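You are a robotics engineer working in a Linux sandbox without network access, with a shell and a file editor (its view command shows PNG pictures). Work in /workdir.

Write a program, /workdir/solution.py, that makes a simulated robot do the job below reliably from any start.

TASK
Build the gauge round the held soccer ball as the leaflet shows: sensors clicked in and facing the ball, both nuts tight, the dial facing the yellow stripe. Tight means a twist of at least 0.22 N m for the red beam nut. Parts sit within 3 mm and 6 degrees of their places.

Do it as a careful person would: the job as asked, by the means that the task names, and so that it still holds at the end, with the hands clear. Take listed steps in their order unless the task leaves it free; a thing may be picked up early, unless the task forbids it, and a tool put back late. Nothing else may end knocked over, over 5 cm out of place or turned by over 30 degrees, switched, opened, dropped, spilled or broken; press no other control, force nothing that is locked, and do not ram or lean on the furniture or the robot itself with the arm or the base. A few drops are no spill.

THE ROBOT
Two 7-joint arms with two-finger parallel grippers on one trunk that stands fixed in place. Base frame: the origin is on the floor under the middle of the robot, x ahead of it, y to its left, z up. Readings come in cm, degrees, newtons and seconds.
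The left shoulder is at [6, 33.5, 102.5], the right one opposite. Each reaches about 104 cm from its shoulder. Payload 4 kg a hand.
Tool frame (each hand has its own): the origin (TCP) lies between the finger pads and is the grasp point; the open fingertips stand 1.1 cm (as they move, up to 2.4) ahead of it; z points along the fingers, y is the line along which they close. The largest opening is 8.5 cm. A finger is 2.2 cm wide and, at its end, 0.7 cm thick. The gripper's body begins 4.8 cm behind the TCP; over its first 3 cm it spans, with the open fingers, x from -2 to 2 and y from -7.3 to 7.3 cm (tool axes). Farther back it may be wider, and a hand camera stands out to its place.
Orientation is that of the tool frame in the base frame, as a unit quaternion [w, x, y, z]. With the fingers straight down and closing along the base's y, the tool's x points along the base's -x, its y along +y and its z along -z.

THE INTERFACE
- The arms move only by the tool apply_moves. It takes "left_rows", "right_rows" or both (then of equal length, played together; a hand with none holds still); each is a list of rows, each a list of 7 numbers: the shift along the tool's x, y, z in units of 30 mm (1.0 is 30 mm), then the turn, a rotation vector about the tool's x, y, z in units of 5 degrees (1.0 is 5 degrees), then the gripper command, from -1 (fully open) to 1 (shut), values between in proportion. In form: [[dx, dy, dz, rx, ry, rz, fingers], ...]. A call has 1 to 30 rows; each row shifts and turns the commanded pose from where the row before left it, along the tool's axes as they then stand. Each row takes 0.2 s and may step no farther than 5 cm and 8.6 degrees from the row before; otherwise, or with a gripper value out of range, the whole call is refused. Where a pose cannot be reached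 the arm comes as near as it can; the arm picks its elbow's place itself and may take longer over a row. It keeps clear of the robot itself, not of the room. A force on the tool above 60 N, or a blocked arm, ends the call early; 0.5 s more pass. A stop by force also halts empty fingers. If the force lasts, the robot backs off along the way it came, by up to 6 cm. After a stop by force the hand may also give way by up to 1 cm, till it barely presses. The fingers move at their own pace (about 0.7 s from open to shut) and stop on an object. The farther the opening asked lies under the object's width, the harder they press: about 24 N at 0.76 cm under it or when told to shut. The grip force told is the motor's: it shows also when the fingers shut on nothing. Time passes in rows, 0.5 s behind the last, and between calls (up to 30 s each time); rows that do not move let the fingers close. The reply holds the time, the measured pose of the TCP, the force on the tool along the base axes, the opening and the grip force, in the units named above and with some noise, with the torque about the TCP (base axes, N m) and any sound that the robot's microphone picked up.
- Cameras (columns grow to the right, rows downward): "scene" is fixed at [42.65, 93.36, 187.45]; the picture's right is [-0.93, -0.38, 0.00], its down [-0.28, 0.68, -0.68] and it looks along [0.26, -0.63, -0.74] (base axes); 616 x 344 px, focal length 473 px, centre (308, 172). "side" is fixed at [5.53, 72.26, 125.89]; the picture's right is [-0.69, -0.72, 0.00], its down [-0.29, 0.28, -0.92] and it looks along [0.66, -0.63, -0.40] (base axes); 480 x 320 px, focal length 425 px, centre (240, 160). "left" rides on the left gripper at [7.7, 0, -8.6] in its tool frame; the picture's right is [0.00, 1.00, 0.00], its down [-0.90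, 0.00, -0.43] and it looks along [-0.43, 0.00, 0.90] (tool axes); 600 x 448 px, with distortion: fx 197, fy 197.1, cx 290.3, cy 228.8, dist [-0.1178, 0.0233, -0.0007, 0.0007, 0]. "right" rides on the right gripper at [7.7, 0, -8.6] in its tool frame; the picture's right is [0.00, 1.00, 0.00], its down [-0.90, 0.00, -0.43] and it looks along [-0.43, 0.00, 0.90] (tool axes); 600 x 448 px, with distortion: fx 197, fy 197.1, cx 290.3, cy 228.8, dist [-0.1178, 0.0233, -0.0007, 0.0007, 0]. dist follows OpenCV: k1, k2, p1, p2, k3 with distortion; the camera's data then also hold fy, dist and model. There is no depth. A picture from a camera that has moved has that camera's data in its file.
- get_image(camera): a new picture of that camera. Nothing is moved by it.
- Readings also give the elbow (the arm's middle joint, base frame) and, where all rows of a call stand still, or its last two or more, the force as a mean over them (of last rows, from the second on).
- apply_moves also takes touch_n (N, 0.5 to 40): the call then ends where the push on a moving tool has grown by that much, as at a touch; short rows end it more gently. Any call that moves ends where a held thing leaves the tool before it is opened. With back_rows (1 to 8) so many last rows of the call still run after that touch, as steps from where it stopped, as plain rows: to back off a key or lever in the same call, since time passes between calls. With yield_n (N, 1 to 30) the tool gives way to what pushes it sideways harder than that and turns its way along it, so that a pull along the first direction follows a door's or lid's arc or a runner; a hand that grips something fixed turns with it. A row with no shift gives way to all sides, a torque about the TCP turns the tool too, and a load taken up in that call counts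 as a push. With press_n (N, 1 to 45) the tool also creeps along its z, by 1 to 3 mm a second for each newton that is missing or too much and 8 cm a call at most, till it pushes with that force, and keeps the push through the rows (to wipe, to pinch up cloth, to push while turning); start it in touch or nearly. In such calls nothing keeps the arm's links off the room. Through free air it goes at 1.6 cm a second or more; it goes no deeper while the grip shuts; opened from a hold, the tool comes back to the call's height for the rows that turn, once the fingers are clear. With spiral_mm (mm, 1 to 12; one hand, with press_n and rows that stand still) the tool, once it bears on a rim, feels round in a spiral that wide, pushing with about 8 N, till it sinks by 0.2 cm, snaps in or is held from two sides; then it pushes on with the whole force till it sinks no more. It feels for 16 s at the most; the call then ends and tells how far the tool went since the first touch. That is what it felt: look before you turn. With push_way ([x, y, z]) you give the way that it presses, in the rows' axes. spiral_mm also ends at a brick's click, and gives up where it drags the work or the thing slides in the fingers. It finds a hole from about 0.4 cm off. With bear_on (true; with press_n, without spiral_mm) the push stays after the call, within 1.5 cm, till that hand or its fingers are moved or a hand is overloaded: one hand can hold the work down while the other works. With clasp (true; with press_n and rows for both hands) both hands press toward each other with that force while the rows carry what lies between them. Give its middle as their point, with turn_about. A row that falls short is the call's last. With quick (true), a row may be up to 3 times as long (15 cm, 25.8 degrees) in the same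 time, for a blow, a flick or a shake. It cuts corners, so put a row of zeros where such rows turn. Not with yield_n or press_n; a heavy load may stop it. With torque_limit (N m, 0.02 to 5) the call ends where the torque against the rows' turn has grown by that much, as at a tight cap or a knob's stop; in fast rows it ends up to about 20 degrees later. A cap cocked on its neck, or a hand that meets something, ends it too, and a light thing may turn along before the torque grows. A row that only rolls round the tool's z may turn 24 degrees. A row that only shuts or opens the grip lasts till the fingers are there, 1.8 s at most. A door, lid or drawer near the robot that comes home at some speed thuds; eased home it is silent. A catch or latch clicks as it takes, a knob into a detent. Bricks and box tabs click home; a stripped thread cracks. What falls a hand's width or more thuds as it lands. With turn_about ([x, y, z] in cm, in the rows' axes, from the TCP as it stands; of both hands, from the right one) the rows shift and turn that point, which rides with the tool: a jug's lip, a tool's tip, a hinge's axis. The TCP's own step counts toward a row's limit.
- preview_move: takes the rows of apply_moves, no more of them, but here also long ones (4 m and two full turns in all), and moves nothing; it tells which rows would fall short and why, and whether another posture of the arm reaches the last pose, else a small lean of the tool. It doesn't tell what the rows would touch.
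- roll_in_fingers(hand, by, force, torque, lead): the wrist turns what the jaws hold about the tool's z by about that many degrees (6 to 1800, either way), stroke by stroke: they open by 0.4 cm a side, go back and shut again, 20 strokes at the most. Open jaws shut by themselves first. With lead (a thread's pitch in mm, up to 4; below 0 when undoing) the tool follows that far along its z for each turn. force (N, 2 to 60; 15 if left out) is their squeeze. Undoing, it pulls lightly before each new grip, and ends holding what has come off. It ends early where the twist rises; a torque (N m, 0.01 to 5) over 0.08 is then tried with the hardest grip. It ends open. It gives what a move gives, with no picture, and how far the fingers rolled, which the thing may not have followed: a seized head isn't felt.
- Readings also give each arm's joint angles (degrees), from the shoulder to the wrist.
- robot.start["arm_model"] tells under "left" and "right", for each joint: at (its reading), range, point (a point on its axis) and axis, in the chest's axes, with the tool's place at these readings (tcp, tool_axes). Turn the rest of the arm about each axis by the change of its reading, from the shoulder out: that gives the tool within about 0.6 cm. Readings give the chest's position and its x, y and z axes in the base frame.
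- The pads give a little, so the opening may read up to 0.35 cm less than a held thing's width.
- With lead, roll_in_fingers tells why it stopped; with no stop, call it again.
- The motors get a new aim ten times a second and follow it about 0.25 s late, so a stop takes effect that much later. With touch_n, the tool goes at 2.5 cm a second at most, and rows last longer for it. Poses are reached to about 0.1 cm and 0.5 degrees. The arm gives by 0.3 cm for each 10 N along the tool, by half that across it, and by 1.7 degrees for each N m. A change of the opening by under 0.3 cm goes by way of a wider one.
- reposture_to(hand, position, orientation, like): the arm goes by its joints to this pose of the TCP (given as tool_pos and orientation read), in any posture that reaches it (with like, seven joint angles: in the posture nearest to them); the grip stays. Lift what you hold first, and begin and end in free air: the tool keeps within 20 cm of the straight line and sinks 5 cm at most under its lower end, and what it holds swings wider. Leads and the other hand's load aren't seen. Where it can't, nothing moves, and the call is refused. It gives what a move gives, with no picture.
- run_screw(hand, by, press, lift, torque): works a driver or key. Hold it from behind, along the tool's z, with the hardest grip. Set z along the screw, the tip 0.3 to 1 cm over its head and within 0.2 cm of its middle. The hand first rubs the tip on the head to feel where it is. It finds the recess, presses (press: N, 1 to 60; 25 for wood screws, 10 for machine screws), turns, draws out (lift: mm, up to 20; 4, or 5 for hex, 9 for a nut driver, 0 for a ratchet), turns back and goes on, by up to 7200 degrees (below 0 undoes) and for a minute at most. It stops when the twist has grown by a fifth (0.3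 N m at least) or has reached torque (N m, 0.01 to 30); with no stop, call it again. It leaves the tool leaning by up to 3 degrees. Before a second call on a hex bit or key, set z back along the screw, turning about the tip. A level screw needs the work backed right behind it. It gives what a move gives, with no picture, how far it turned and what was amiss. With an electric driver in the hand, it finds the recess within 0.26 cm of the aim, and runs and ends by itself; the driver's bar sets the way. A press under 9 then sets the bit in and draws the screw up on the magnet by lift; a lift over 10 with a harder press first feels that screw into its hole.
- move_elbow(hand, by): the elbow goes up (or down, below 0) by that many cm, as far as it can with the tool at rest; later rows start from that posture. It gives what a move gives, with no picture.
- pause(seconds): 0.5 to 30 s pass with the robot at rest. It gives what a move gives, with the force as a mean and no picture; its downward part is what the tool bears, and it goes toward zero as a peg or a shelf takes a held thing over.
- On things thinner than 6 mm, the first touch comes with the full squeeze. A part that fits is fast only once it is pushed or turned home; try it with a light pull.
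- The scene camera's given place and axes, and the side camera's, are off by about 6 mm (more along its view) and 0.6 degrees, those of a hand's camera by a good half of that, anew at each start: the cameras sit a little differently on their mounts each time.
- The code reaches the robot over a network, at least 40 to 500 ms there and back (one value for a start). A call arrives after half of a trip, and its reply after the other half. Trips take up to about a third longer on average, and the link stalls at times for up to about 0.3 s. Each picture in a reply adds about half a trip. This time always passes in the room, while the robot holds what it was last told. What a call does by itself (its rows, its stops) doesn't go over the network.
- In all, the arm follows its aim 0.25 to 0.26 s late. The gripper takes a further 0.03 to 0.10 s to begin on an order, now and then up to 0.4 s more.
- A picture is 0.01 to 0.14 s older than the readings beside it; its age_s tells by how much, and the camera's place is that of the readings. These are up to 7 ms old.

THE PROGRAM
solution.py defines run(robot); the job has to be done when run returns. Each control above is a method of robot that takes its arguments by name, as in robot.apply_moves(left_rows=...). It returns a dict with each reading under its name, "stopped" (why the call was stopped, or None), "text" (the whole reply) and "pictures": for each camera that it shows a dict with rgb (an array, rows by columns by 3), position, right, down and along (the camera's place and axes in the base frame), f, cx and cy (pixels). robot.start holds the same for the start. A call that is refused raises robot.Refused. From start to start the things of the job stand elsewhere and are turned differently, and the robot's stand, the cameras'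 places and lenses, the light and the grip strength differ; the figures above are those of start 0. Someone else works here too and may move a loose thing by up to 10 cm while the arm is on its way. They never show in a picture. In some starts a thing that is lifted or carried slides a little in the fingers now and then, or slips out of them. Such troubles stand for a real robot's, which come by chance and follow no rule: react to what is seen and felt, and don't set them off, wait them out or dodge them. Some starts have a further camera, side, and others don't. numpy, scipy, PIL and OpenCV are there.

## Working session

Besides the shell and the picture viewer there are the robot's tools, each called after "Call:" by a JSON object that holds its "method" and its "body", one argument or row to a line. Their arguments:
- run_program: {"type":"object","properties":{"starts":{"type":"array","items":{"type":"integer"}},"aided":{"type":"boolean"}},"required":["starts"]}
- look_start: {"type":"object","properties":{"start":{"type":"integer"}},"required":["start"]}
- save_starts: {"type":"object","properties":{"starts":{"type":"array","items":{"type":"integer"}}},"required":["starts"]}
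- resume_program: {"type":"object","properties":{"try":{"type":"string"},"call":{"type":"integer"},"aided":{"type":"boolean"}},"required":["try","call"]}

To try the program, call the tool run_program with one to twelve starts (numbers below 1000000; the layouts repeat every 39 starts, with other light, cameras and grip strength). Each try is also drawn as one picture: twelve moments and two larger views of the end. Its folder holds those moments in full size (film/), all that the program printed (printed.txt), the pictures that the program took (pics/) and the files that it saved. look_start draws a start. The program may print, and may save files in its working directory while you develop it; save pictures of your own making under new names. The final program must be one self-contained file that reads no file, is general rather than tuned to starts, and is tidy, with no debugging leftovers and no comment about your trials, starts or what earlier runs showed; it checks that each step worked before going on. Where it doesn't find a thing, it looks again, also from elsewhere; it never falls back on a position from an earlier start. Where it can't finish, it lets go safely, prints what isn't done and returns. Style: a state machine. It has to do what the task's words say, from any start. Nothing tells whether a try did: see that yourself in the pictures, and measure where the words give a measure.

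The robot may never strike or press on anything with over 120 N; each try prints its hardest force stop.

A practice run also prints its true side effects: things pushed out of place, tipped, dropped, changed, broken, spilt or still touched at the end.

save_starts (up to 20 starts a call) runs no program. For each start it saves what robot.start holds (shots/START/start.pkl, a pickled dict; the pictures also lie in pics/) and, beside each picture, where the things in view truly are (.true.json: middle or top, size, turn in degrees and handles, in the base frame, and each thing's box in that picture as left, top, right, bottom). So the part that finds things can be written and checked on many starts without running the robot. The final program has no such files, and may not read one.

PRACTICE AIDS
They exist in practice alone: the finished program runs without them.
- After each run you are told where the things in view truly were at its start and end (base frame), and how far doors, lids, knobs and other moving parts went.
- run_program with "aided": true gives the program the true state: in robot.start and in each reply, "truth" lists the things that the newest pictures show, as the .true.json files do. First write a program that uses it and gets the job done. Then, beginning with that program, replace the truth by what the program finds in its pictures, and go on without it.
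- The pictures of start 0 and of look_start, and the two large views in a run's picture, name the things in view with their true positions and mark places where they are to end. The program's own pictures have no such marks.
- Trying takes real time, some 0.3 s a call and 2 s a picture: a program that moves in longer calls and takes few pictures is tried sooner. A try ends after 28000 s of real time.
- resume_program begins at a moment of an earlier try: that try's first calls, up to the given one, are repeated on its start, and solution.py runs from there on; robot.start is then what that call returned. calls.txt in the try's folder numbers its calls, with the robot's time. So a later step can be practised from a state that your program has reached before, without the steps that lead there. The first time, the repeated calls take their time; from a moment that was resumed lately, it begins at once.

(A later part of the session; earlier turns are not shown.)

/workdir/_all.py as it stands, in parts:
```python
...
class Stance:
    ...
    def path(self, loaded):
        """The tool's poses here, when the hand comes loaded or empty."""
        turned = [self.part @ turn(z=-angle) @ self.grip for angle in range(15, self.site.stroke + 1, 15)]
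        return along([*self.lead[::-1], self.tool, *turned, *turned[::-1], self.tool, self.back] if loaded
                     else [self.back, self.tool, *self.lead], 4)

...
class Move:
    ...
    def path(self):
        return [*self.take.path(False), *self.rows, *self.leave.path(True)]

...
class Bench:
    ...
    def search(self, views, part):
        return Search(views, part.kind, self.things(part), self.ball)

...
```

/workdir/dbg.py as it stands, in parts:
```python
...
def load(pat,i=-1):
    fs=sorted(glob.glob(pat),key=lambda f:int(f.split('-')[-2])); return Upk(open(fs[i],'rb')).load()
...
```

View /workdir/runs/027_start103/film.png

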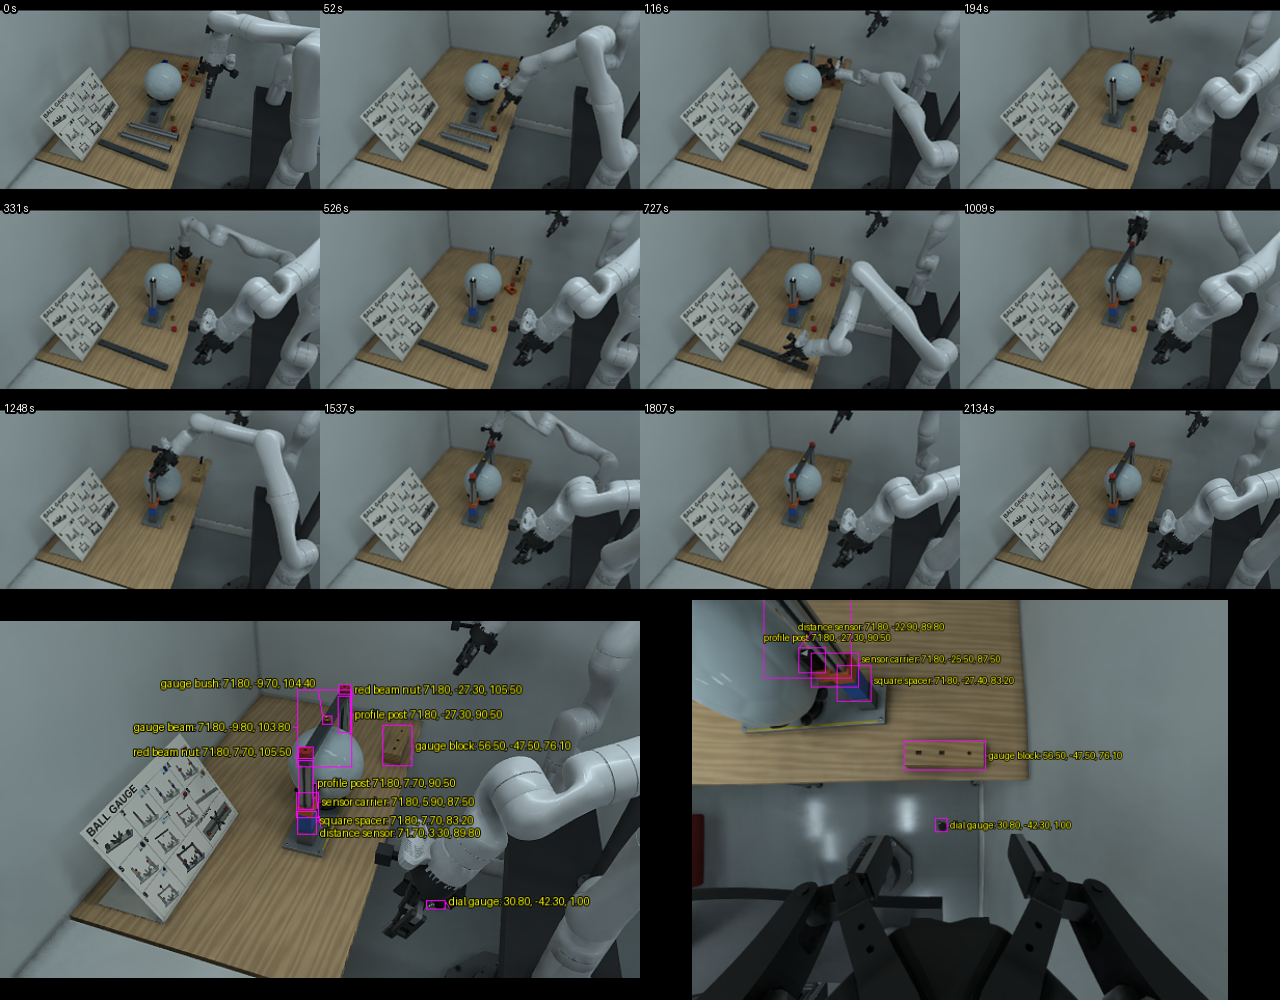

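View /workdir/runs/027_start106/film.png

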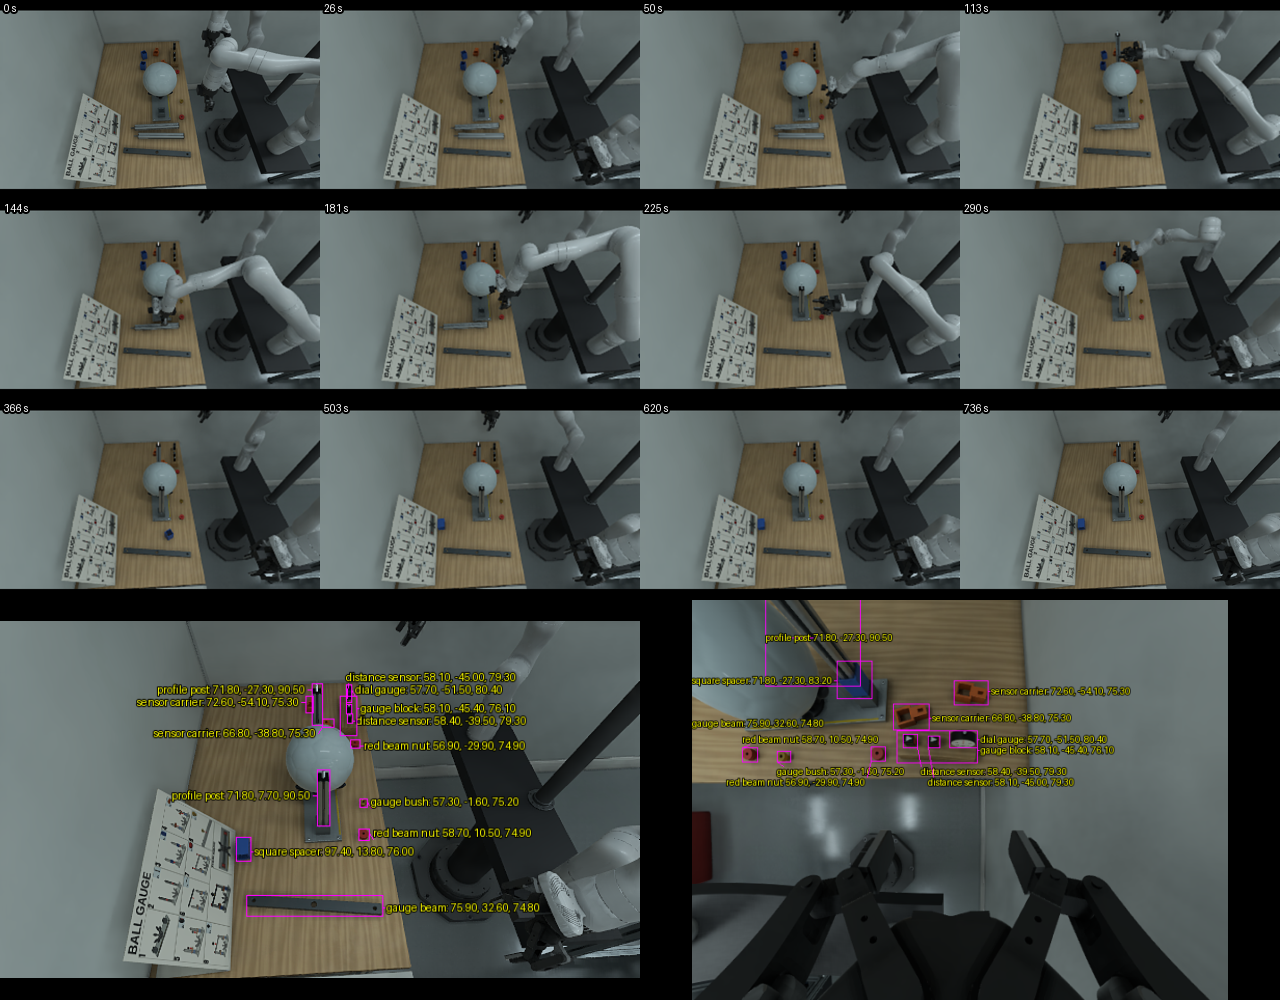

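```bash
cd /workdir && cat src/d_motion.py
```

```text
# --------------------------------------------------------------------------- keeping clear

BENCH_TOP = 74.0
BENCH_FRONT, BENCH_BACK, BENCH_RIGHT, BENCH_LEFT = 51.0, 96.0, -70.0, 50.0
BENCH = box(BENCH_FRONT, 130, BENCH_RIGHT, 150, 0, BENCH_TOP)
WALL = box(-50, 130, BENCH_RIGHT - 30, BENCH_RIGHT, 0, 250)
NEXT_TABLE = box(BENCH_FRONT, 130, BENCH_LEFT + 3, 150, BENCH_TOP, BENCH_TOP + 6)      # with the things on it
LEAFLET = shift(105.5, 25, 86) @ turn(y=30), np.array([1.5, 22, 16]), False
TRUNK = box(-20, 16, -45, 45, 0, 92)
FURNITURE = [BENCH, WALL, NEXT_TABLE, LEAFLET, TRUNK]
ROOMY = 3.0     # gaps are told up to this size


class Room:
    """Everything that a moving arm has to keep clear of: boxes, cylinders and balls, the soccer ball first."""

    def __init__(self, boxes, balls):
        self.solids = [Solids([solid]) for solid in boxes]
        self.bounds = np.array([(pose[:3, 3], np.abs(pose[:3, :3]) @ half) for pose, half, _ in boxes])
        self.balls = np.reshape(balls, (-1, 4))

    def gaps(self, middles, radii):
        """For each set of balls, given as (sets, balls, 3), the smallest gap to anything."""
        points = middles.reshape(-1, 3)
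        sizes = np.broadcast_to(radii, middles.shape[:2]).ravel()
        gaps = np.full(len(points), ROOMY)
        if not len(points):
            return gaps
        columns, span = np.ascontiguousarray(points.T), sizes + ROOMY
        low, high = (columns - span).min(1), (columns + span).max(1)

        def near(middle, half):
            if (middle + half < low).any() or (middle - half > high).any():
                return ()
            close = np.flatnonzero(np.abs(columns[1] - middle[1]) < half[1] + span)
            for axis in (2, 0):
                close = close[np.abs(columns[axis, close] - middle[axis]) < half[axis] + span[close]]
            return close

        for solid, (middle, half) in zip(self.solids, self.bounds):
            close = near(middle, half)
            if len(close):
                gaps[close] = np.minimum(gaps[close], solid.distances(points[close])[0] - sizes[close])
        for ball in self.balls:
            close = near(ball[:3], np.full(3, ball[3]))
            if len(close):
                distances = np.linalg.norm(points[close] - ball[:3], axis=1)
                gaps[close] = np.minimum(gaps[close], distances - ball[3] - sizes[close])
        return gaps.reshape(middles.shape[:2]).min(1)

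    def tool_gaps(self, tools, balls):
        return self.gaps(carry(tools, balls[:, :3]), balls[:, 3])


# --------------------------------------------------------------------------- an arm's joints

LINK_RADIUS = 7.0
LEAST_PLAY = np.array([3, 3, 3, 10, 3, 3, 3])      # what a path leaves each joint before its stop
EASES = np.array([np.ones(7), [2, 1.5, 0.8, 0.9, 0.9, 0.65, 1]])     # two guesses at which joints the robot likes to move
SWIVELS = np.radians([0, -15, 15, -30, 30, -45, 45, -62, 62, -80, 80])


def cross_matrix(axis):
    return np.cross(np.eye(3), axis)


def zyz_angles(rotations, sign):
    return np.stack([np.arctan2(sign * rotations[..., 1, 2], sign * rotations[..., 0, 2]),
                     sign * np.arccos(np.clip(rotations[..., 2, 2], -1, 1)),
                     np.arctan2(sign * rotations[..., 2, 1], -sign * rotations[..., 2, 0])], -1)


class Chain:
    """One arm's kinematics. Postures are rows of seven joint angles."""

    def __init__(self, start, hand):
        model = start["arm_model"][hand]
        chest, tool = shift(*start["chest position"]), shift(*model["tcp"])
        chest[:3, :3], tool[:3, :3] = np.transpose(start["chest axes"]), np.transpose(model["tool_axes"])
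        self.given, self.limits = np.array(model["at"]), np.array(model["range"])
        self.points = carry(chest, np.array(model["point"]))
        self.axes = unit(np.array(model["axis"]) @ chest[:3, :3].T)
        self.crosses = [cross_matrix(axis) for axis in self.axes]
        self.tool = chest @ tool
        tool, points, axes = (value[0] for value in self.forward(np.zeros((1, 7))))
        self.shoulder = np.r_[points[0, :2], points[1, 2]]
        self.upper, self.fore, self.hand = np.diff([points[1, 2], points[3, 2], points[5, 2], tool[2, 3]])
        self.signs, self.upright_tool = np.sign(axes[:, 1] + axes[:, 2]), np.round(tool[:3, :3])

    def forward(self, postures):
        """The tool's pose, and a point on each joint's axis and its direction."""
        angles = np.radians(postures - self.given)[..., None, None]
        pose = np.tile(np.eye(4), (len(postures), 1, 1))
        step, points, axes = pose.copy(), [], []
        for i, (point, axis, cross) in enumerate(zip(self.points, self.axes, self.crosses)):
            points.append(pose[:, :3, :3] @ point + pose[:, :3, 3])
            axes.append(pose[:, :3, :3] @ axis)
            step[:, :3, :3] = np.eye(3) + np.sin(angles[:, i]) * cross + (1 - np.cos(angles[:, i])) * (cross @ cross)
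            step[:, :3, 3] = point - step[:, :3, :3] @ point
            pose = pose @ step
        return pose @ self.tool, np.stack(points, 1), np.stack(axes, 1)

    def links(self, points):
        """Middles of balls along the upper arm and the forearm."""
        shoulder, elbow, wrist = points[:, 1:2], points[:, 3:4], points[:, 5:6]
        return np.concatenate([shoulder + (elbow - shoulder) * np.linspace(0.5, 1, 4)[:, None],
                               elbow + (wrist - elbow) * np.linspace(0.2, 1, 5)[:, None]], 1)

    def play(self, postures):
        """How far each joint is from its nearer stop."""
        return np.minimum(postures - self.limits[:, 0], self.limits[:, 1] - postures)

    def strain(self, postures, least_play=LEAST_PLAY):
        """How awkward postures are: near a joint's stop, or with the elbow or the wrist straight."""
        play = self.play(postures)
        strain = (ramp(play, 25, 0) ** 2).sum(-1) + ramp(postures[..., 3], 40, 10) ** 2
        strain += 0.3 * ramp(np.abs(postures[..., 5]), 25, 0)
        return np.where((play > least_play).all(-1), strain, np.inf)

    def rough_postures(self, tools):
        """For each tool pose, postures with the elbow swung to several sides, and their strain."""
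        line = tools[:, :3, 3] - self.hand * tools[:, :3, 2] - self.shoulder
        length = np.linalg.norm(line, axis=1)[:, None, None]
        way = unit(line)[:, None]
        bend = np.arccos(np.clip((length ** 2 - self.upper ** 2 - self.fore ** 2) / (2 * self.upper * self.fore), -1, 1))
        lift = np.arctan2(self.fore * np.sin(bend), self.upper + self.fore * np.cos(bend))
        up = unit(UP - way[..., 2:] * way)
        out = np.cos(SWIVELS)[:, None] * up + np.sin(SWIVELS)[:, None] * np.cross(up, way)
        hinge = np.cross(out, way)

        def link_axes(angle):
            along = np.cos(angle) * way + np.sin(angle) * out
            return np.stack([np.cross(hinge, along), hinge, along], -1)

        upper = link_axes(lift)
        wrist = np.swapaxes(link_axes(lift - bend), -1, -2) @ (tools[:, None, :3, :3] @ self.upright_tool.T)
        arm = np.concatenate([zyz_angles(upper, 1), np.broadcast_to(bend, hinge[..., :1].shape)], -1)
        postures = np.concatenate([np.concatenate([arm, zyz_angles(wrist, sign)], -1) for sign in (1, -1)], 1)
        postures = np.degrees(postures * self.signs)
        elbows = self.shoulder + self.upper * upper[..., 2]
        swung = 0.5 * SWIVELS ** 2 + 2 * ramp(elbows[..., 1], BENCH_RIGHT + 20, BENCH_RIGHT + 8)
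        return postures, self.strain(postures) + np.tile(swung, 2)

    def follow(self, postures, tool, rounds=3, ease=EASES[0]):
        """The postures after the least change that brings the tool to a pose, and whether it does."""
        for count in range(rounds + 1):
            now, points, axes = self.forward(postures)
            twist = np.cross(now[:, :3, :3], tool[..., :3, :3], axis=-2).sum(-1) / 2
            miss = np.c_[tool[..., :3, 3] - now[:, :3, 3], 30 * twist]
            if count == rounds:
                return postures, np.abs(miss).max(1) < 0.15
            slopes = np.concatenate([np.cross(axes, now[:, None, :3, 3] - points), 30 * axes], 2) * ease[..., None]
            pull = np.linalg.solve(np.swapaxes(slopes, 1, 2) @ slopes + 0.5 * np.eye(6), miss[..., None])
            postures = postures + np.clip(ease * np.degrees(slopes @ pull)[..., 0], -20, 20)

    def trace(self, postures, tools, room=None, leaving=True):
        """Follows a row of tool poses: the postures at each, and the worst strain on the way.

        Where the second guess at the joints' shares leads to quite another posture, that one counts as well.
        """
        count, postures = len(postures), np.tile(postures, (2, 1))
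        trail, worst, ease = [], np.zeros(2 * count), np.repeat(EASES, count, 0)
        least_play = np.minimum(self.play(postures) - 1, LEAST_PLAY)
        for tool in tools:
            postures, reached = self.follow(postures, tool, 3 if trail else 5, ease)
            strains = np.where(reached, self.strain(postures, least_play), np.inf)
            doubt = np.abs(postures[count:] - postures[:count]).max(1)
            strains[count:] = np.where(doubt > 45, strains[count:], 0) + 0.5 * ramp(doubt, 25, 70)
            worst = np.maximum(worst, strains)
            trail.append(postures)
            if not np.isfinite(worst[:count]).any():
                break
        trail = np.array(trail)
        if room is not None and np.isfinite(worst).any():
            worst += self.crowding(trail, room, leaving)
        return trail[:, :count], worst.reshape(2, -1).max(0)

    def crowding(self, trail, room, leaving):
        """How near the links come to things along trails of postures; an arm may always be leaving a tight place."""
        links = self.links(self.forward(trail.reshape(-1, 7))[1])
        gaps = room.gaps(links, LINK_RADIUS).reshape(len(trail), -1)
        to_wall = links[:, 3, 1].reshape(len(trail), -1) - BENCH_RIGHT      # the elbow may swing farther than thought
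        clear = (gaps > np.minimum(gaps[0] - 0.5, 0) * leaving) & (to_wall > (np.minimum(to_wall[0] - 1, 10) if leaving else 10))
        return np.where(clear, 0.5 * ramp(gaps, ROOMY, 0) + 2 * ramp(to_wall, 20, 10), np.inf).max(0)


def along(tools, spacing=3.0):
    """The poses of a path with corners at the given poses, filled in at even steps."""
    filled = [tools[0]]
    for a, b in zip(tools, tools[1:]):
        distance, angle = apart(a, b)
        count = max(1, math.ceil(max(distance, angle / 4) / spacing))
        filled += [between(a, b, (i + 1) / count) for i in range(count)]
    return np.array(filled)


def drop_risk(places, ball):
    """The rough chance that a load let go at these places ends off the bench or out of reach."""
    front, back = np.maximum(places[..., 0] - BENCH_FRONT, 0), np.maximum(BENCH_BACK + 4 - places[..., 0], 0)
    bounce = 0.5 + 0.5 * np.maximum(places[..., 2] - BENCH_TOP - 4, 0)
    x, y, z = np.moveaxis(places[..., :3] - ball[:3], -1, 0)
    over_ball = ramp(np.hypot(x, y), BALL_RADIUS + 3, BALL_RADIUS - 1) * ramp(z, -2, 2)
    behind_ball = ramp(x, 0, 8) * ramp(np.abs(y), BALL_RADIUS + 9, BALL_RADIUS + 1)
    return (0.7 * np.exp(-front / bounce) + 0.4 * np.exp(-back / bounce) + 0.06 * np.exp(-front / 12) + bounce / 200
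            + np.maximum(0.6 * over_ball, 0.5 * behind_ball))


CARES = (30, 20, 3)     # with a load, one after the other till the arm can follow the way


def fewer(balls, slack=0.9):
    """The largest balls, without those that stand out little from them."""
    kept = balls[:0]
    for ball in balls[np.argsort(-balls[:, 3])]:
        if (np.linalg.norm(kept[:, :3] - ball[:3], axis=1) + ball[3] > kept[:, 3] + slack + 0.8).all():
            kept = np.r_[kept, [ball]]
    return kept


class Way:
    """Paths of a tool between two poses, straight from corner to corner.

    A corner is a place, how far the turn has got and how far the tool dips on top of that; turns count as
    1 cm for each TURN_RATE degrees. The more care, the longer a way may be for keeping a load where it
    could drop without being lost.
    """

    TURN_RATE = 3.0

    def __init__(self, chain, room, balls, start, goal, care=0, long_turn=False):
        self.chain, self.room, self.balls, self.care = chain, room, balls, care
        self.poses = np.array([start, goal])
        spin = rotation_vector(inverse(start) @ goal)
        self.axis, angle = unit(spin), np.linalg.norm(spin) - 360 * long_turn
        self.ends = np.array([[*start[:3, 3], 0, 0], [*goal[:3, 3], angle / self.TURN_RATE, 0]])

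    def sample(self, corners, count):
        """For each set of corners: points at even steps, their tool poses and the path's length."""
        ends = np.broadcast_to(self.ends, (len(corners), 2, 5))
        corners = np.concatenate([ends[:, :1], corners, ends[:, 1:]], 1)
        legs = np.diff(corners, axis=1)
        lengths = np.linalg.norm(legs, axis=2) + 1e-6
        marks = lengths.sum(1)[:, None] * np.linspace(0, 1, count)
        done = np.clip((marks[:, :, None] - (lengths.cumsum(1) - lengths)[:, None]) / lengths[:, None], 0, 1)
        points = corners[:, :1] + done @ legs
        turns, dips = (Rotation.from_rotvec(np.outer(points[..., i], axis) * self.TURN_RATE, degrees=True).as_matrix()
                       for i, axis in ((3, self.axis), (4, [0, 1, 0])))
        tools = np.tile(np.eye(4), (len(turns), 1, 1))
        tools[:, :3, :3], tools[:, :3, 3] = dips @ self.poses[0, :3, :3] @ turns, points.reshape(-1, 5)[:, :3]
        return points, tools, lengths.sum(1)

    def shortfall(self, points, tools, balls, wanted):
        """The gaps on the way, and how far they fall under what is wanted; less is, near the ends."""
        gaps = self.room.tool_gaps(tools, balls).reshape(points.shape[:2])
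        away = np.linalg.norm(points[:, :, None] - self.ends, axis=3)
        least = (np.minimum(gaps[0, [0, -1]], wanted) - 0.15 + away * wanted / 14).min(2)
        return gaps, np.maximum(np.minimum(least, wanted) - gaps, 0)

    def costs(self, corners, balls):
        points, tools, lengths = self.sample(corners, 30)
        short = self.shortfall(points, tools, balls, ROOMY)[1]
        reach = np.linalg.norm(tools[:, :3, 3] - self.chain.hand * tools[:, :3, 2] - self.chain.shoulder, axis=1)
        longest = max(self.chain.upper + self.chain.fore - 4, reach[0], reach[29])
        shortest = 34 if self.care > CARES[-1] else 38
        short += (np.maximum(reach - longest, 0) + np.maximum(shortest - reach, 0)).reshape(short.shape) / 2
        risk = self.care * drop_risk(points, self.room.balls[0]) if self.care else 0
        return lengths * (1 + risk + 12 * short).mean(1) + 40 * short.max(1) ** 2 * (1 + 3 * bool(self.care))

    def low_corners(self, count):
        """Corners by chance, for ways that stay at the height of the lower end till they are near the higher one."""
        order = 1 if self.ends[0, 2] < self.ends[1, 2] else -1
        low, high = self.ends[::order]
        foot = np.r_[high[:2], low[2:]] + DICE.normal(0, [5, 7, 0, 0, 0], (count, 1, 5))
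        corners = low + np.array([[0.3], [0.75], [1], [1]]) * (foot - low)
        corners[:, :2] += DICE.normal([-7, 0, 0, 0, 3], [7, 3, 0, 0, 4], (count, 1, 5))
        corners[..., 2] += DICE.exponential(3, (count, 1))
        corners[:, 3, 2] = high[2]
        corners[..., 3] += np.sort(DICE.random((count, 4)) ** DICE.choice([0.3, 1, 3], (count, 1))) * (high - low)[3]
        return corners[:, ::order]

    def improved(self, corners, rounds, count=90):
        """Corners improved by trial, from coarse to fine, and their costs; the best come first."""
        balls, free = fewer(self.balls), np.array([1, 1, 1, 1, self.care > CARES[-1]])
        for size in np.geomspace(9, 1.5, rounds):
            costs = self.costs(corners, balls)
            best = corners[np.argsort(costs)[:10]]
            shape = count, *best.shape[1:]
            steps = DICE.normal(0, size, shape) * free * (DICE.random(shape) < 0.9 / shape[1])
            corners = np.concatenate([best, best[DICE.integers(10, size=count)] + steps])
        return best, np.sort(costs)[:10]

    def best_corners(self, count=270):
        """A few good sets of corners, the best first."""
        corners = np.linspace(*self.ends, 5)[None, 1:-1]
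        if not self.care and self.costs(corners, fewer(self.balls))[0] < 1.05 * np.linalg.norm(self.ends[1] - self.ends[0]) + 1:
            return [corners]
        shares = np.sort(DICE.random((count, 3, 5)) ** DICE.choice([0.3, 1, 3], (count, 1, 5)), 1)
        chances = self.ends[0] + shares * (self.ends[1] - self.ends[0])
        chances += DICE.normal([-7, 0, 5, 0, 0], [9, 5, 9, 0, 0], (count, 1, 5)) * DICE.random((count, 3, 1)) ** 0.3
        families = [self.improved(np.concatenate([corners, chances]), 12)]
        if self.care > CARES[-1]:
            families.append(self.improved(self.low_corners(count), 18))
        return [corners[None] for best, _ in sorted(families, key=lambda family: family[1][0]) for corners in best[:4]]

    def rows(self):
        """The tool's poses row by row, slower where things are near; None if no way is clear."""
        for corners in self.best_corners():
            length = self.sample(corners, 2)[2][0]
            points, tools, _ = self.sample(corners, 3 + int(length / 0.5))
            gaps, short = self.shortfall(points, tools, self.balls, 1.0)
            if not short.any():
                steps = np.abs(np.diff(points[0], axis=0))
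                steps = np.maximum(np.linalg.norm(steps[:, :3], axis=1), steps[:, 3:].sum(1) * self.TURN_RATE / 1.6)
                clock = np.cumsum(steps / np.clip(0.8 + gaps[0, 1:], 1, 2.6 if self.care else 3.8))
                return tools[1:][np.diff(np.floor(clock), append=np.inf) > 0]
        return None


def ways(chain, room, balls, start, goal, postures, onward=(), loaded=False):
    """Clear paths that an arm can follow from some of its postures, and then through onward.

    Gives each path's rows and the strain for each posture. The turn may go either way round.
    """
    for care, long_turn in itertools.product(CARES if loaded else [0], (False, True)[:1 + (apart(start, goal)[1] > 70)]):
        way = Way(chain, room, balls, start, goal, care, long_turn)
        straight = way.sample(way.ends[None, :1], 3 + int(np.linalg.norm(way.ends[1] - way.ends[0]) / 3))[1]
        if np.isfinite(chain.trace(postures, [*straight, *onward])[1]).any() or not long_turn:
            rows = way.rows()
            if rows is not None:
                yield rows, chain.trace(postures, [*rows, *onward], room)[1]
```

```bash
cd /workdir && python3 - <<'E'
import glob,json,os
for run,lo in (('027_start103',730),('027_start106',170)):
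    print(run)
    for f in sorted(glob.glob(f'runs/{run}/pics/*.json')):
        n=int(os.path.basename(f).split('_')[0])
        if lo<=n<lo+90: 
            p=json.load(open(f)); print(os.path.basename(f)[:-5],[round(x) for x in p['position']],[round(x,1) for x in p['along']],end=' | ')
    print()
E
```

```text
027_start103
730_left [58, 13, 116] [-0.1, -0.0, -1.0] | 733_left [61, 26, 104] [-0.2, -0.0, -1.0] | 736_left [53, -10, 103] [-0.0, -0.0, -1.0] | 739_left [64, 8, 128] [-0.1, -0.0, -1.0] | 746_left [82, 20, 107] [0.2, -0.1, -1.0] | 749_left [83, 25, 105] [-0.1, 0.0, -1.0] | 752_left [63, -4, 130] [-0.1, -0.0, -1.0] | 757_left [61, 17, 92] [0.4, -0.4, -0.8] | 761_left [69, 15, 102] [-0.1, 0.1, -1.0] | 764_left [59, 7, 100] [-0.1, 0.0, -1.0] | 767_left [58, 12, 116] [-0.1, 0.0, -1.0] | 770_left [61, 26, 105] [-0.2, 0.0, -1.0] | 773_left [53, -10, 103] [-0.0, -0.0, -1.0] | 776_left [64, 8, 128] [-0.1, -0.0, -1.0] | 779_left [82, 20, 107] [0.2, -0.1, -1.0] | 782_left [83, 25, 105] [-0.1, 0.0, -1.0] | 785_left [67, 37, 108] [-0.0, -0.0, -1.0] | 788_left [64, -5, 130] [-0.1, 0.0, -1.0] | 793_right [53, -10, 103] [-0.0, -0.0, -1.0] | 796_right [64, -15, 130] [-0.1, -0.0, -1.0] | 799_right [60, -26, 100] [-0.1, -0.0, -1.0] | 802_right [69, -34, 102] [-0.1, -0.1, -1.0] | 805_right [64, -28, 128] [-0.1, -0.0, -1.0] | 813_left [69, 15, 102] [-0.1, 0.1, -1.0] | 816_left [60, 7, 100] [-0.1, 0.0, -1.0] | 819_left [58, 12, 116] [-0.1, -0.0, -1.0] | 
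027_start106
170_right [82, -36, 89] [0.4, -0.0, -0.9] | 175_right [66, 22, 92] [0.4, 0.2, -0.9] | 180_right [61, 19, 94] [0.4, 0.2, -0.9] | 201_left [59, 17, 94] [0.5, 0.3, -0.8] | 203_left [65, 21, 90] [0.5, 0.3, -0.8] | 209_left [64, 8, 128] [-0.1, -0.0, -1.0] | 213_left [64, -5, 130] [-0.1, 0.0, -1.0] | 216_left [58, 12, 116] [-0.1, -0.0, -1.0] | 219_left [69, 15, 102] [-0.1, 0.1, -1.0] | 222_left [60, 6, 100] [-0.1, 0.0, -1.0] | 225_left [82, 20, 107] [0.2, -0.1, -1.0] | 229_left [61, 26, 104] [-0.2, 0.0, -1.0] | 232_left [53, -10, 103] [-0.0, 0.0, -1.0] | 235_left [83, 25, 105] [-0.1, -0.0, -1.0] | 238_left [67, 36, 108] [-0.0, 0.0, -1.0] | 245_right [64, -15, 130] [-0.1, 0.0, -1.0] | 248_right [53, -10, 103] [-0.0, -0.0, -1.0] | 251_right [64, -28, 128] [-0.1, -0.0, -1.0] | 254_right [60, -26, 100] [-0.1, -0.0, -1.0] | 258_right [58, -32, 116] [-0.1, 0.0, -1.0] | 
```

```bash
cd /workdir && python3 - <<'E'
import glob,re
for f in sorted(glob.glob('runs/02[2-6]*/log.txt')):
    tag=''
    for l in open(f):
        if l.startswith('=='): tag=l.split(' n ')[0][3:]
        if 'left the tool' in l and l.startswith('  #'):
            print(f.split('/')[1],tag,re.search(r'p\[.*?\]',l).group(0),re.search(r'row \d+',l).group(0))
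E
ls runs | sed 's/_start.*//' | uniq -c | tail -8; python3 - <<'E'
import glob,json,os
for run,lo in (('027_start103',660),):
    for f in sorted(glob.glob(f'/workdir/runs/{run}/pics/*.json')):
        n=int(os.path.basename(f).split('_')[0])
        if lo<=n<lo+70: 
            p=json.load(open(f)); print(os.path.basename(f)[:-5],[round(x) for x in p['position']],[round(x,1) for x in p['along']],end=' | ')
E
```

```text
022_start24  p[ 60.59 -23.07  95.66] row 12
025_start19 right spacer/bring p[ 73.05 -33.45 108.84] row 18
025_start20 left carrier/bring p[62.54 23.8  82.53] row 7
025_start23 left carrier/bring p[ 70.61 -37.69  80.98] row 9
025_start24 left post/bring p[75.08 21.15 85.83] row 18
025_start24 left sensor/bring p[ 59.48 -37.26  85.53] row 10
025_start24 beam/bring p[76.34 20.38 93.54] row 19
025_start24 right nut/bring p[ 76.14 -40.4   83.35] row 30
025_start25 right spacer/bring p[ 76.44 -39.73  92.34] row 12
025_start27 left post/bring p[72.32 16.26 89.92] row 21
025_start27 left carrier/bring p[ 62.19 -30.46  87.8 ] row 10
025_start27 beam/bring p[74.61 30.81 82.83] row 10
025_start27 beam/bring p[74.75 31.62 82.73] row 9
025_start27 right nut/bring p[ 73.64 -34.8  106.16] row 22
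025_start29 right carrier/bring p[ 74.55 -39.71  85.42] row 30
025_start29 right nut/bring p[ 75.82 -34.83 105.72] row 26
      8 020
      9 021
      1 022
      1 023
      1 024
     10 025
      4 026
     10 027
663_right [51, -54, 100] [0.3, -0.0, -1.0] | 665_right [56, -54, 94] [0.3, 0.0, -1.0] | 672_right [61, -46, 105] [-0.2, -0.0, -1.0] | 675_right [67, -56, 108] [-0.0, -0.0, -1.0] | 678_right [58, -32, 116] [-0.1, -0.0, -1.0] | 681_right [70, -34, 102] [-0.1, -0.1, -1.0] | 685_right [83, -44, 105] [-0.1, -0.0, -1.0] | 688_right [60, -26, 100] [-0.1, -0.0, -1.0] | 691_right [64, -28, 128] [-0.1, -0.0, -1.0] | 695_right [82, -39, 107] [0.2, 0.1, -1.0] | 698_right [64, -15, 130] [-0.1, -0.0, -1.0] | 709_left [60, 15, 92] [0.5, -0.3, -0.8] | 714_left [69, 15, 102] [-0.1, 0.1, -1.0] | 717_left [60, 7, 100] [-0.1, 0.0, -1.0] | 
```

```bash
cd /workdir && cat src/e_grips.py
```

```text
# --------------------------------------------------------------------------- ways to hold a part

def patch(x0, x1, z0, z1):
    """Sample points on the face that a pad may press on."""
    xs, zs = (np.linspace(a + 0.1, b - 0.1, max(4, round((b - a) / 0.2))) for a, b in ((x0, x1), (z0, z1)))
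    return np.array(list(itertools.product(xs, zs)))


def bargains(costs, drawbacks):
    """Those choices that are clearly cheaper than all with a smaller drawback."""
    chosen, least = set(), np.inf
    for i in np.lexsort((costs, np.round(drawbacks / 0.08))):
        if costs[i] < least - 0.07:
            chosen.add(i)
            least = costs[i]
    return chosen


def grips_across(frame, width, face, step=10):
    """Tool poses that close along the frame's y on a face in its x-z plane, each with a cost.

    A grip is the cheaper the wider its contact and the nearer that lies to the face's middle.
    Dearer ones are kept where they reach less far in or less far down.
    """
    middle, size = face.mean(0), np.ptp(face, axis=0) / 2 + 0.1
    depths, offsets = np.array(list(itertools.product(np.geomspace(0.7, 3.7, 16), np.arange(-1.6, 1.7, 0.2)))).T
    grips = []
    for angle in range(0, 360, step):
        axes = turn(y=angle)
        side, ahead = ((face - middle) @ axes[::2, :3:2][:2]).T
        tips = ahead.min() + depths
        touched = (np.abs(side - offsets[:, None]) < 1.0) & (ahead < tips[:, None] - 0.15)
        share = touched / np.maximum(touched.sum(1, keepdims=True), 1)
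        centre = share @ face
        spread = np.sqrt(np.maximum(share @ (face ** 2).sum(1) - (centre ** 2).sum(1), 1e-3))
        costs = 0.8 / spread + np.abs(centre - middle) / size @ [1.2, 0.2] + 0.1 * np.abs(offsets)
        costs[costs > 3.2] = np.inf
        drop = -tips * axes[2, 2] - offsets * axes[2, 0]
        for i in bargains(costs, depths) | bargains(costs, drop):
            tool = frame @ shift(middle[0], 0, middle[1]) @ axes @ shift(offsets[i], 0, tips[i] - fingertip(width))
            grips += [(tool @ flip, width, costs[i]) for flip in spins(180)]
    return grips


class Kind:
    """What there is to know about one sort of part.

    alike are the poses that map it onto itself, and rests those in which it can lie on a bench at
    height 0. Over its seat it is first held at the height hover; rim and home are those of the
    seat's Site, and narrow are grips for a cramped seat.
    """

    def __init__(self, name, shape, colour, faces, alike, rests, hover, rim, home=0.35, narrow=()):
        self.name, self.shape, self.colour, self.narrow = name, shape, colour, narrow
        self.hover, self.rim, self.home = hover, rim, home
        self.coarse = np.random.default_rng(0).permutation(len(shape.points))[:160]
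        self.spots = shape.points[self.coarse[:6]]
        self.extent = np.ptp(shape.points, axis=0)
        self.size = np.linalg.norm(self.extent)
        self.long = self.size > 20
        self.alike = np.array(alike)
        self.balls = shape.balls()
        self.middle = np.average(self.balls[:, :3], 0, self.balls[:, 3] ** 3)
        self.faces = faces
        self.rests = [self.laid(rest) for rest in rests]

    def turned_round(self, pose):
        """The pose in which the part fills nearly the same room, but faces the other way."""
        return pose @ (shift(z=NUT_HEIGHT) @ ON_HEAD if self is NUT else turn(z=180))

    def angle(self, pose, other):
        """The least turn that makes the part look the same at two poses."""
        traces = ((pose @ self.alike)[:, :3, :3] * other[:3, :3]).sum((1, 2))
        return math.degrees(math.acos(np.clip((traces.max() - 1) / 2, -1, 1)))

    def laid(self, pose):
        """The pose moved so that the part's middle is over the origin and it touches height 0."""
        lowest = min((pose @ frame)[2, 3] - sum(self.extents(pose @ frame, half, is_round))
                     for frame, half, is_round in self.shape.boxes)
        return shift(*-carry(pose, self.middle)[:2], -lowest) @ pose

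    @staticmethod
    def extents(pose, half, is_round):
        drop = np.abs(pose[2, :3]) * half
        return (math.hypot(*drop[:2]), drop[2]) if is_round else drop

    def usable(self, grips):
        """The tool poses in the part's axes, the widths and the costs of those grips that the part is not in the way of."""
        tools, widths, costs = (np.array(column) for column in zip(*grips))
        itself, clear = Room(self.shape.boxes, []), np.zeros(len(grips), bool)
        for width in set(widths):
            clear[widths == width] = itself.tool_gaps(tools[widths == width], gripper_balls(width + 1)) > 0.25
        return tools[clear], widths[clear], costs[clear]

    def grips(self):
        return self.usable([*self.narrow] + [grip for face in self.faces for grip in grips_across(*face)])

    def over_bench(self, pose):
        """Which of the grips keep the hand over the bench's top with the part at a pose."""
        tools, widths, _ = self.grips
        heights = (pose @ self.alike)[:, 2] @ tools
        return np.array([(rows[:, :3] @ balls[:3] + rows[:, 3:] - balls[3]).min(1).max() > BENCH_TOP + LEAST_GAP
                         for rows, balls in zip(heights, (gripper_balls(width).T for width in widths))])

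    def as_it_lies(self, pose):
        """A stand-in for the part at a pose, with grips from all round that need not meet its faces squarely."""
        grips = []
        for slide, spin in itertools.product((-7, 0, 7) if self.long else [0], spins(15)[:12]):
            spot = self.middle + slide * np.eye(3)[self.extent.argmax()]
            frame = inverse(pose) @ moved_to(spin, carry(pose, spot))
            points = carry(inverse(frame), self.shape.points)
            points = points[np.linalg.norm(points, axis=1) < (4 if self.long else np.inf)]
            low, high = points.min(0), points.max(0)
            width, face = round(high[1] - low[1], 1), patch(-0.6, 0.6, low[2], high[2])
            if width < WIDEST - 1.2:
                grips += [(tool, width, cost + width / 2 + abs(slide) / 7)
                          for tool, _, cost in grips_across(frame @ shift(y=(low[1] + high[1]) / 2), width, face)
                          if (pose @ tool)[2, 2] < 0.2]
        twin = copy.copy(self)
        twin.alike, twin.grips = np.eye(4)[None], self.usable(grips)
        return twin


AS_BUILT, ON_SIDE, ON_BACK, ON_FRONT, ON_HEAD = np.eye(4), turn(x=90), turn(y=-90), turn(y=90), turn(x=180)
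ACROSS_X, ACROSS_Y = turn(z=90), np.eye(4)

# By an upper corner, which keeps the knuckles clear of the ball and the post.
CORNER_GRIPS = [(turn(z=side) @ shift(-0.9, 0, SENSOR_HEIGHT) @ aim(0, pitch, camera_up)
                 @ shift(offset if camera_up else -offset, 0, 1.3 - fingertip(2.4)), 2.4, 1.2 - offset)
                for side in (90, -90) for pitch, offset in ((40, 0), (35, -0.15), (30, -0.3), (25, -0.45))
                for camera_up in (True, False)]

SPACER_RIM = POST_LENGTH - SOCKET_HEIGHT
CARRIER_RIM = SPACER_RIM - SPACER_HEIGHT
DIAL_RIM = POST_LENGTH + BEAM_THICKNESS + FLANGE_HEIGHT - BALL_HEIGHT - BALL_RADIUS     # when its tip reaches the ball

POST = Kind("post", post_shape(), "grey", [(ACROSS_Y, 3.0, patch(-1.5, 1.5, z - 2, z + 2)) for z in (12, 14)],
            spins(90), [ON_SIDE], SOCKET_HEIGHT + 3, SOCKET_HEIGHT, 1.0)
SPACER = Kind("spacer", spacer_shape(), "blue", [(ACROSS_Y, 4.0, patch(-2, 2, 0, 6))],
              spins(90), [AS_BUILT, ON_SIDE], SPACER_RIM + STUD_LENGTH + 2.5, SPACER_RIM)
CARRIER = Kind("carrier", carrier_shape(), "orange",
               [(ACROSS_Y, 4.4, patch(-2.2, 2.2, 0, 2.6)), (shift(z=1.3) @ ON_SIDE, 2.6, patch(1.6, 4.4, -1.4, 1.4), 30),
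                (shift(1.8) @ ACROSS_X, 7.96, patch(-1.4, 1.4, 0, 2.6), 15)],
               [AS_BUILT], [AS_BUILT, ON_BACK, ON_HEAD, ON_SIDE, ON_SIDE @ ON_HEAD],
               CARRIER_RIM + STUD_LENGTH + 2.5, CARRIER_RIM)
SENSOR = Kind("sensor", sensor_shape(), "black",
              [(ACROSS_X, 2.4, patch(-0.9, 0.9, 0, 3.2)), (ACROSS_Y, 1.8, patch(-1.2, 1.2, 0, 3.2))],
              [AS_BUILT], [ON_SIDE, ON_SIDE @ turn(z=180), AS_BUILT, ON_HEAD, ON_BACK, ON_FRONT],
              PEG_LENGTH + 0.45, PEG_LENGTH, 0.8, CORNER_GRIPS)
BEAM = Kind("beam", beam_shape(), "grey", [(ACROSS_Y, 3.0, patch(-2, 2, 0, 1.6), 5)],
            spins(180), [AS_BUILT, ON_SIDE], STUD_LENGTH + 1.0, STUD_LENGTH, 0.5)
NUT = Kind("nut", nut_shape(), "red", [(ACROSS_Y, 3.4, patch(-0.5, 0.5, 0.2, NUT_HEIGHT))],
           spins(15), [AS_BUILT, ON_SIDE, ON_HEAD], STUD_LENGTH - BEAM_THICKNESS + 1.5, STUD_LENGTH - BEAM_THICKNESS, 0.97)
BUSH = Kind("bush", bush_shape(), "yellow", [(ACROSS_Y, 2.6, patch(-0.5, 0.5, -0.3, 0.7))],
            spins(15), [AS_BUILT, ON_HEAD, turn(x=70)], BUSH_SHANK + 1.5, BUSH_SHANK, 0.8)
DIAL = Kind("dial", dial_shape(), "black or white",
            [(ACROSS_Y, 5.6, patch(-1, 1, DIAL_MIDDLE - 1.6, DIAL_MIDDLE + 0.2)),
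             (ACROSS_X, 2.0, patch(-1.8, 1.8, DIAL_MIDDLE - 1.8, DIAL_MIDDLE + 1.8))],
            [AS_BUILT], [ON_BACK, ON_FRONT], DIAL_RIM + 1.5, DIAL_RIM, 0.6)


# --------------------------------------------------------------------------- planning a move

STAND_OFF = 8.0         # how far the open hand stands back from a part
LEAST_GAP = 0.1
SLACKS = (0.9, 0.5, 0.2)


def straight_up(height):
    return np.array([[0, 0, height]], float)


class Site:
    """Poses at which a part may be taken or left. lead are the shifts by which it gets free of them.

    On its way down the part can bear on a rim at the height rim, and is in once it is under the
    height home. stroke is how far the hand must be able to turn it clockwise there. At a cramped
    site only the part's narrow grips will do, and they go with less than the usual clearance.
    """

    def __init__(self, poses, lead, room, rim=0.0, home=0.35, stroke=0, cramped=False):
        self.poses, self.lead, self.room = np.reshape(poses, (-1, 4, 4)), lead, room
        self.rim, self.home, self.stroke, self.cramped = rim, home, stroke, cramped

    def but(self, **changes):
        return Site(**{**vars(self), **changes})


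class Stance:
    """How one arm holds a part at a site, and how its hand comes and goes.

    The open hand moves between tool and back, the loaded one between tool and top.
    """

    def __init__(self, site, part, grip, opening, way, cost):
        self.site, self.part, self.grip, self.opening, self.cost = site, part, grip, opening, cost
        self.tool = part @ grip
        self.back = shift(*way * STAND_OFF) @ self.tool
        self.lead = [shift(*offset) @ self.tool for offset in site.lead]
        self.top = self.lead[-1]
        self.postures = None

    def path(self, loaded):
        """The tool's poses here, when the hand comes loaded or empty."""
        turned = [self.part @ turn(z=-angle) @ self.grip for angle in range(15, self.site.stroke + 1, 15)]
        return along([*self.lead[::-1], self.tool, *turned, *turned[::-1], self.tool, self.back] if loaded
                     else [self.back, self.tool, *self.lead], 4)

    def settle(self, chain, loaded):
        """Finds the postures in which the arm can arrive, easiest first; tells whether there are any."""
        path = self.path(loaded)
        postures, strains = (value[0] for value in chain.rough_postures(path[:1]))
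        fair = np.isfinite(strains)
        if fair.any():
            trail, worst = chain.trace(postures[fair], path, self.site.room, leaving=False)
            total = worst + strains[fair]
            order = np.argsort(total)[:np.isfinite(total).sum()]
            if len(order):
                self.postures, self.last_postures, self.strain = trail[0, order], trail[-1, order], worst[order[0]]
        return self.postures is not None


def tight(gaps):
    return np.where(gaps > LEAST_GAP, 1.2 * ramp(gaps, 0.8, 0) ** 2 + 0.2 * ramp(gaps, ROOMY, 0), np.inf)


class Options:
    """The cost of each wanted grip of a part, for each of its like poses, at one site with one arm."""

    def __init__(self, kind, site, chain, wanted=True, grips=None):
        self.kind, self.site = kind, site
        self.grips, widths, self.grip_costs = grips or kind.grips
        self.parts = (site.poses[:, None] @ kind.alike).reshape(-1, 4, 4)
        self.costs = np.full((len(self.grips), len(self.parts)), np.inf, np.float32)
        self.exits = {}     # for each grip and pose, how far the fingers open and which way the hand draws back
        wanted = wanted & (np.arange(len(widths)) < (len(kind.narrow) if site.cramped else np.inf))
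        for width in set(widths[wanted]):
            rows, columns = np.nonzero(np.outer(wanted & (widths == width), np.ones(len(self.parts), bool)))
            for first in range(0, len(rows), 3000):
                self.rate(rows[first:first + 3000], columns[first:first + 3000], width, chain)
        self.costs = np.max([np.roll(self.costs, steps, 1) for steps in range(site.stroke // 15 + 1)], 0)

    def rate(self, rows, columns, width, chain):
        room, lead, leeway = self.site.room, self.site.lead, 0.4 * self.site.cramped
        tools, costs = self.parts[columns] @ self.grips[rows], np.zeros(len(rows))

        def keep(more):
            nonlocal rows, columns, tools, costs
            fair = np.isfinite(more)
            rows, columns, tools, costs = rows[fair], columns[fair], tools[fair], (costs + more)[fair]
            return fair

        lower_finger = tools[:, 2, 3] + fingertip(width) * tools[:, 2, 2] - (width / 2 + 0.7) * np.abs(tools[:, 2, 1])
        keep(np.where(lower_finger > BENCH_TOP, 0, np.inf))
        keep(0.5 * ramp(tools[:, 2, 0], 0, -0.5))      # the camera sees less from under the hand
        keep(self.site.stroke / 25 * np.hypot(*tools[:, :2, 2].T) ** 2)     # a leaning hand swings wide
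        wrists = tools[:, :3, 3] - chain.hand * tools[:, :3, 2]
        reach = np.linalg.norm(wrists - chain.shoulder, axis=1)
        cramp = 1.5 * ramp(wrists[:, 0] - STAND_OFF * tools[:, 0, 2], 27, 17)       # the wrist comes near the trunk
        keep(np.where((reach < chain.upper + chain.fore) & (wrists[:, 2] > BENCH_TOP), cramp, np.inf))
        for offset in (lead[-1], np.zeros(3)):
            keep(chain.rough_postures(shift(*offset) @ tools)[1].min(1, initial=np.inf) / 2)
        shut, gaps = gripper_balls(width), np.full(len(tools), ROOMY)
        for moved in along([np.eye(4)] + [shift(*offset) for offset in lead], 2.5):
            gaps = np.minimum(gaps, room.tool_gaps(moved @ tools, shut) + leeway)
            gaps = gaps[keep(np.where(gaps > LEAST_GAP, 0, np.inf))]
        best, openings, ways = np.full(len(tools), np.inf), np.zeros(len(tools)), np.zeros((len(tools), 3))
        for slack, upward in itertools.product(SLACKS, (0, 1, 8)):
            opening, way = min(width + 2 * slack, WIDEST), unit(upward * UP - tools[:, :3, 2])
            reach = np.linalg.norm(tools[:, :3, 3] - chain.hand * tools[:, :3, 2] + STAND_OFF * way - chain.shoulder, axis=1)
            penalty = 0.5 / (opening - width) + 0.03 * min(upward, 3) + ramp(reach - chain.upper - chain.fore, -5, 0)
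            trying = np.flatnonzero(best > tight(gaps) + penalty)
            least = gaps[trying]
            for distance in (0, 1.2, 2.5, 4, 6, STAND_OFF):
                moved = tools[trying]
                moved[:, :3, 3] += distance * way[trying]
                least = np.minimum(least, room.tool_gaps(moved, gripper_balls(opening)) + leeway)
                better = tight(least) + penalty[trying] < best[trying]
                trying, least = trying[better], least[better]
            best[trying], openings[trying], ways[trying] = tight(least) + penalty[trying], opening, way[trying]
        self.costs[rows, columns] = costs + best
        self.exits.update(zip(zip(rows, columns), zip(openings, ways)))

    @property
    def least(self):
        return self.costs.min(1)

    def cheapest_grips(self, count=14):
        """The cheapest grips, at most two for each way of pointing the tool."""
        totals, wanted = self.grip_costs + self.least, np.zeros(len(self.grips), bool)
        for row in np.argsort(totals)[:np.isfinite(totals).sum()]:
            same = np.abs(self.grips[wanted, :3, :3] - self.grips[row, :3, :3]).max((1, 2)) < 0.01
            wanted[row] = same.sum() < 2 and wanted.sum() < count
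        return wanted

    def by_pose(self):
        """For each of the site's poses, the cost of each grip there."""
        return self.costs.reshape(len(self.grips), len(self.site.poses), -1).min(2).T

    def stances(self, row, most=3):
        for column in np.argsort(self.costs[row])[:most]:
            if np.isfinite(self.costs[row, column]):
                yield Stance(self.site, self.parts[column], self.grips[row], *self.exits[row, column],
                             float(self.costs[row, column]))


class Move:
    """One arm takes a part with one grip from one stance to another. In a loose grip the part may turn as the fingers close."""

    def __init__(self, arm, part, width, take, leave, cost, loose):
        self.arm, self.part, self.width, self.take, self.leave, self.cost = arm, part, width, take, leave, cost
        self.loose = loose
        self.rows = self.postures = self.strain = None

    @property
    def path(self):
        return [*self.take.path(False), *self.rows, *self.leave.path(True)]

    def resembles(self, other):
        distance, angle = apart(self.take.tool, other.take.tool)
        return self.arm is other.arm and distance < 1 and angle < 8

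    def price(self):
        """Finds the way between the stances and the postures to begin in, and adds the way's risk to the cost."""
        take, leave = self.take, self.leave
        balls = loaded_balls(self.width, self.part.kind, inverse(take.grip))
        for rows, strains in ways(self.arm.chain, take.site.room, balls, take.top, leave.top,
                                  take.last_postures, leave.path(True), loaded=True):
            strains = strains + 0.02 * np.arange(len(strains))
            if strains.min() < max(take.strain, leave.strain) + 1.0:
                order = np.argsort(strains)[:(strains < strains.min() + 0.5).sum()]
                self.rows, self.postures, self.strain = rows, take.postures[order], strains.min()
                return self.cost + 0.3 * drop_risk(rows[:, :3, 3], take.site.room.balls[0]).sum()
        return np.inf


def best_of(moves, rivals, tries=10):
    """Of the cheapest few moves for which there is a way, the one with the lowest price; None if there is none."""
    moves = sorted(moves, key=lambda move: move.cost)[:tries]
    passable = itertools.islice((move for move in moves if move.price < np.inf), rivals)
    return min(passable, key=lambda move: move.price, default=None)


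def loaded_balls(opening, kind, held):
    """The hand and the part in it as balls in tool axes."""
    return np.r_[gripper_balls(round(opening, 1)), np.c_[carry(held, kind.balls[:, :3]), kind.balls[:, 3]]]


def moves_between(arm, part, source, target, tries=14):
    """The cheapest moves between the Options at two sites."""
    grips, widths, grip_costs = source.kind.grips
    totals, moves = grip_costs + source.least + target.least, []
    for _ in range(tries):
        row = totals.argmin()
        if not np.isfinite(totals[row]) or len({id(move.take) for move in moves}) >= 4:
            break
        totals[np.abs(grips[:, :3, :3] - grips[row, :3, :3]).max((1, 2)) < 0.01] = np.inf
        takes = [stance for stance in source.stances(row) if stance.settle(arm.chain, False)]
        leaves = [stance for stance in target.stances(row) if takes and stance.settle(arm.chain, True)]
        for take, leave in itertools.product(takes, leaves):
            turning = apart(take.top, leave.top)[1]
            cost = grip_costs[row] + take.cost + leave.cost + (take.strain + leave.strain) / 2 + turning / 200
            moves.append(Move(arm, part, widths[row], take, leave, cost, source.kind is not part.kind))
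    return moves
```

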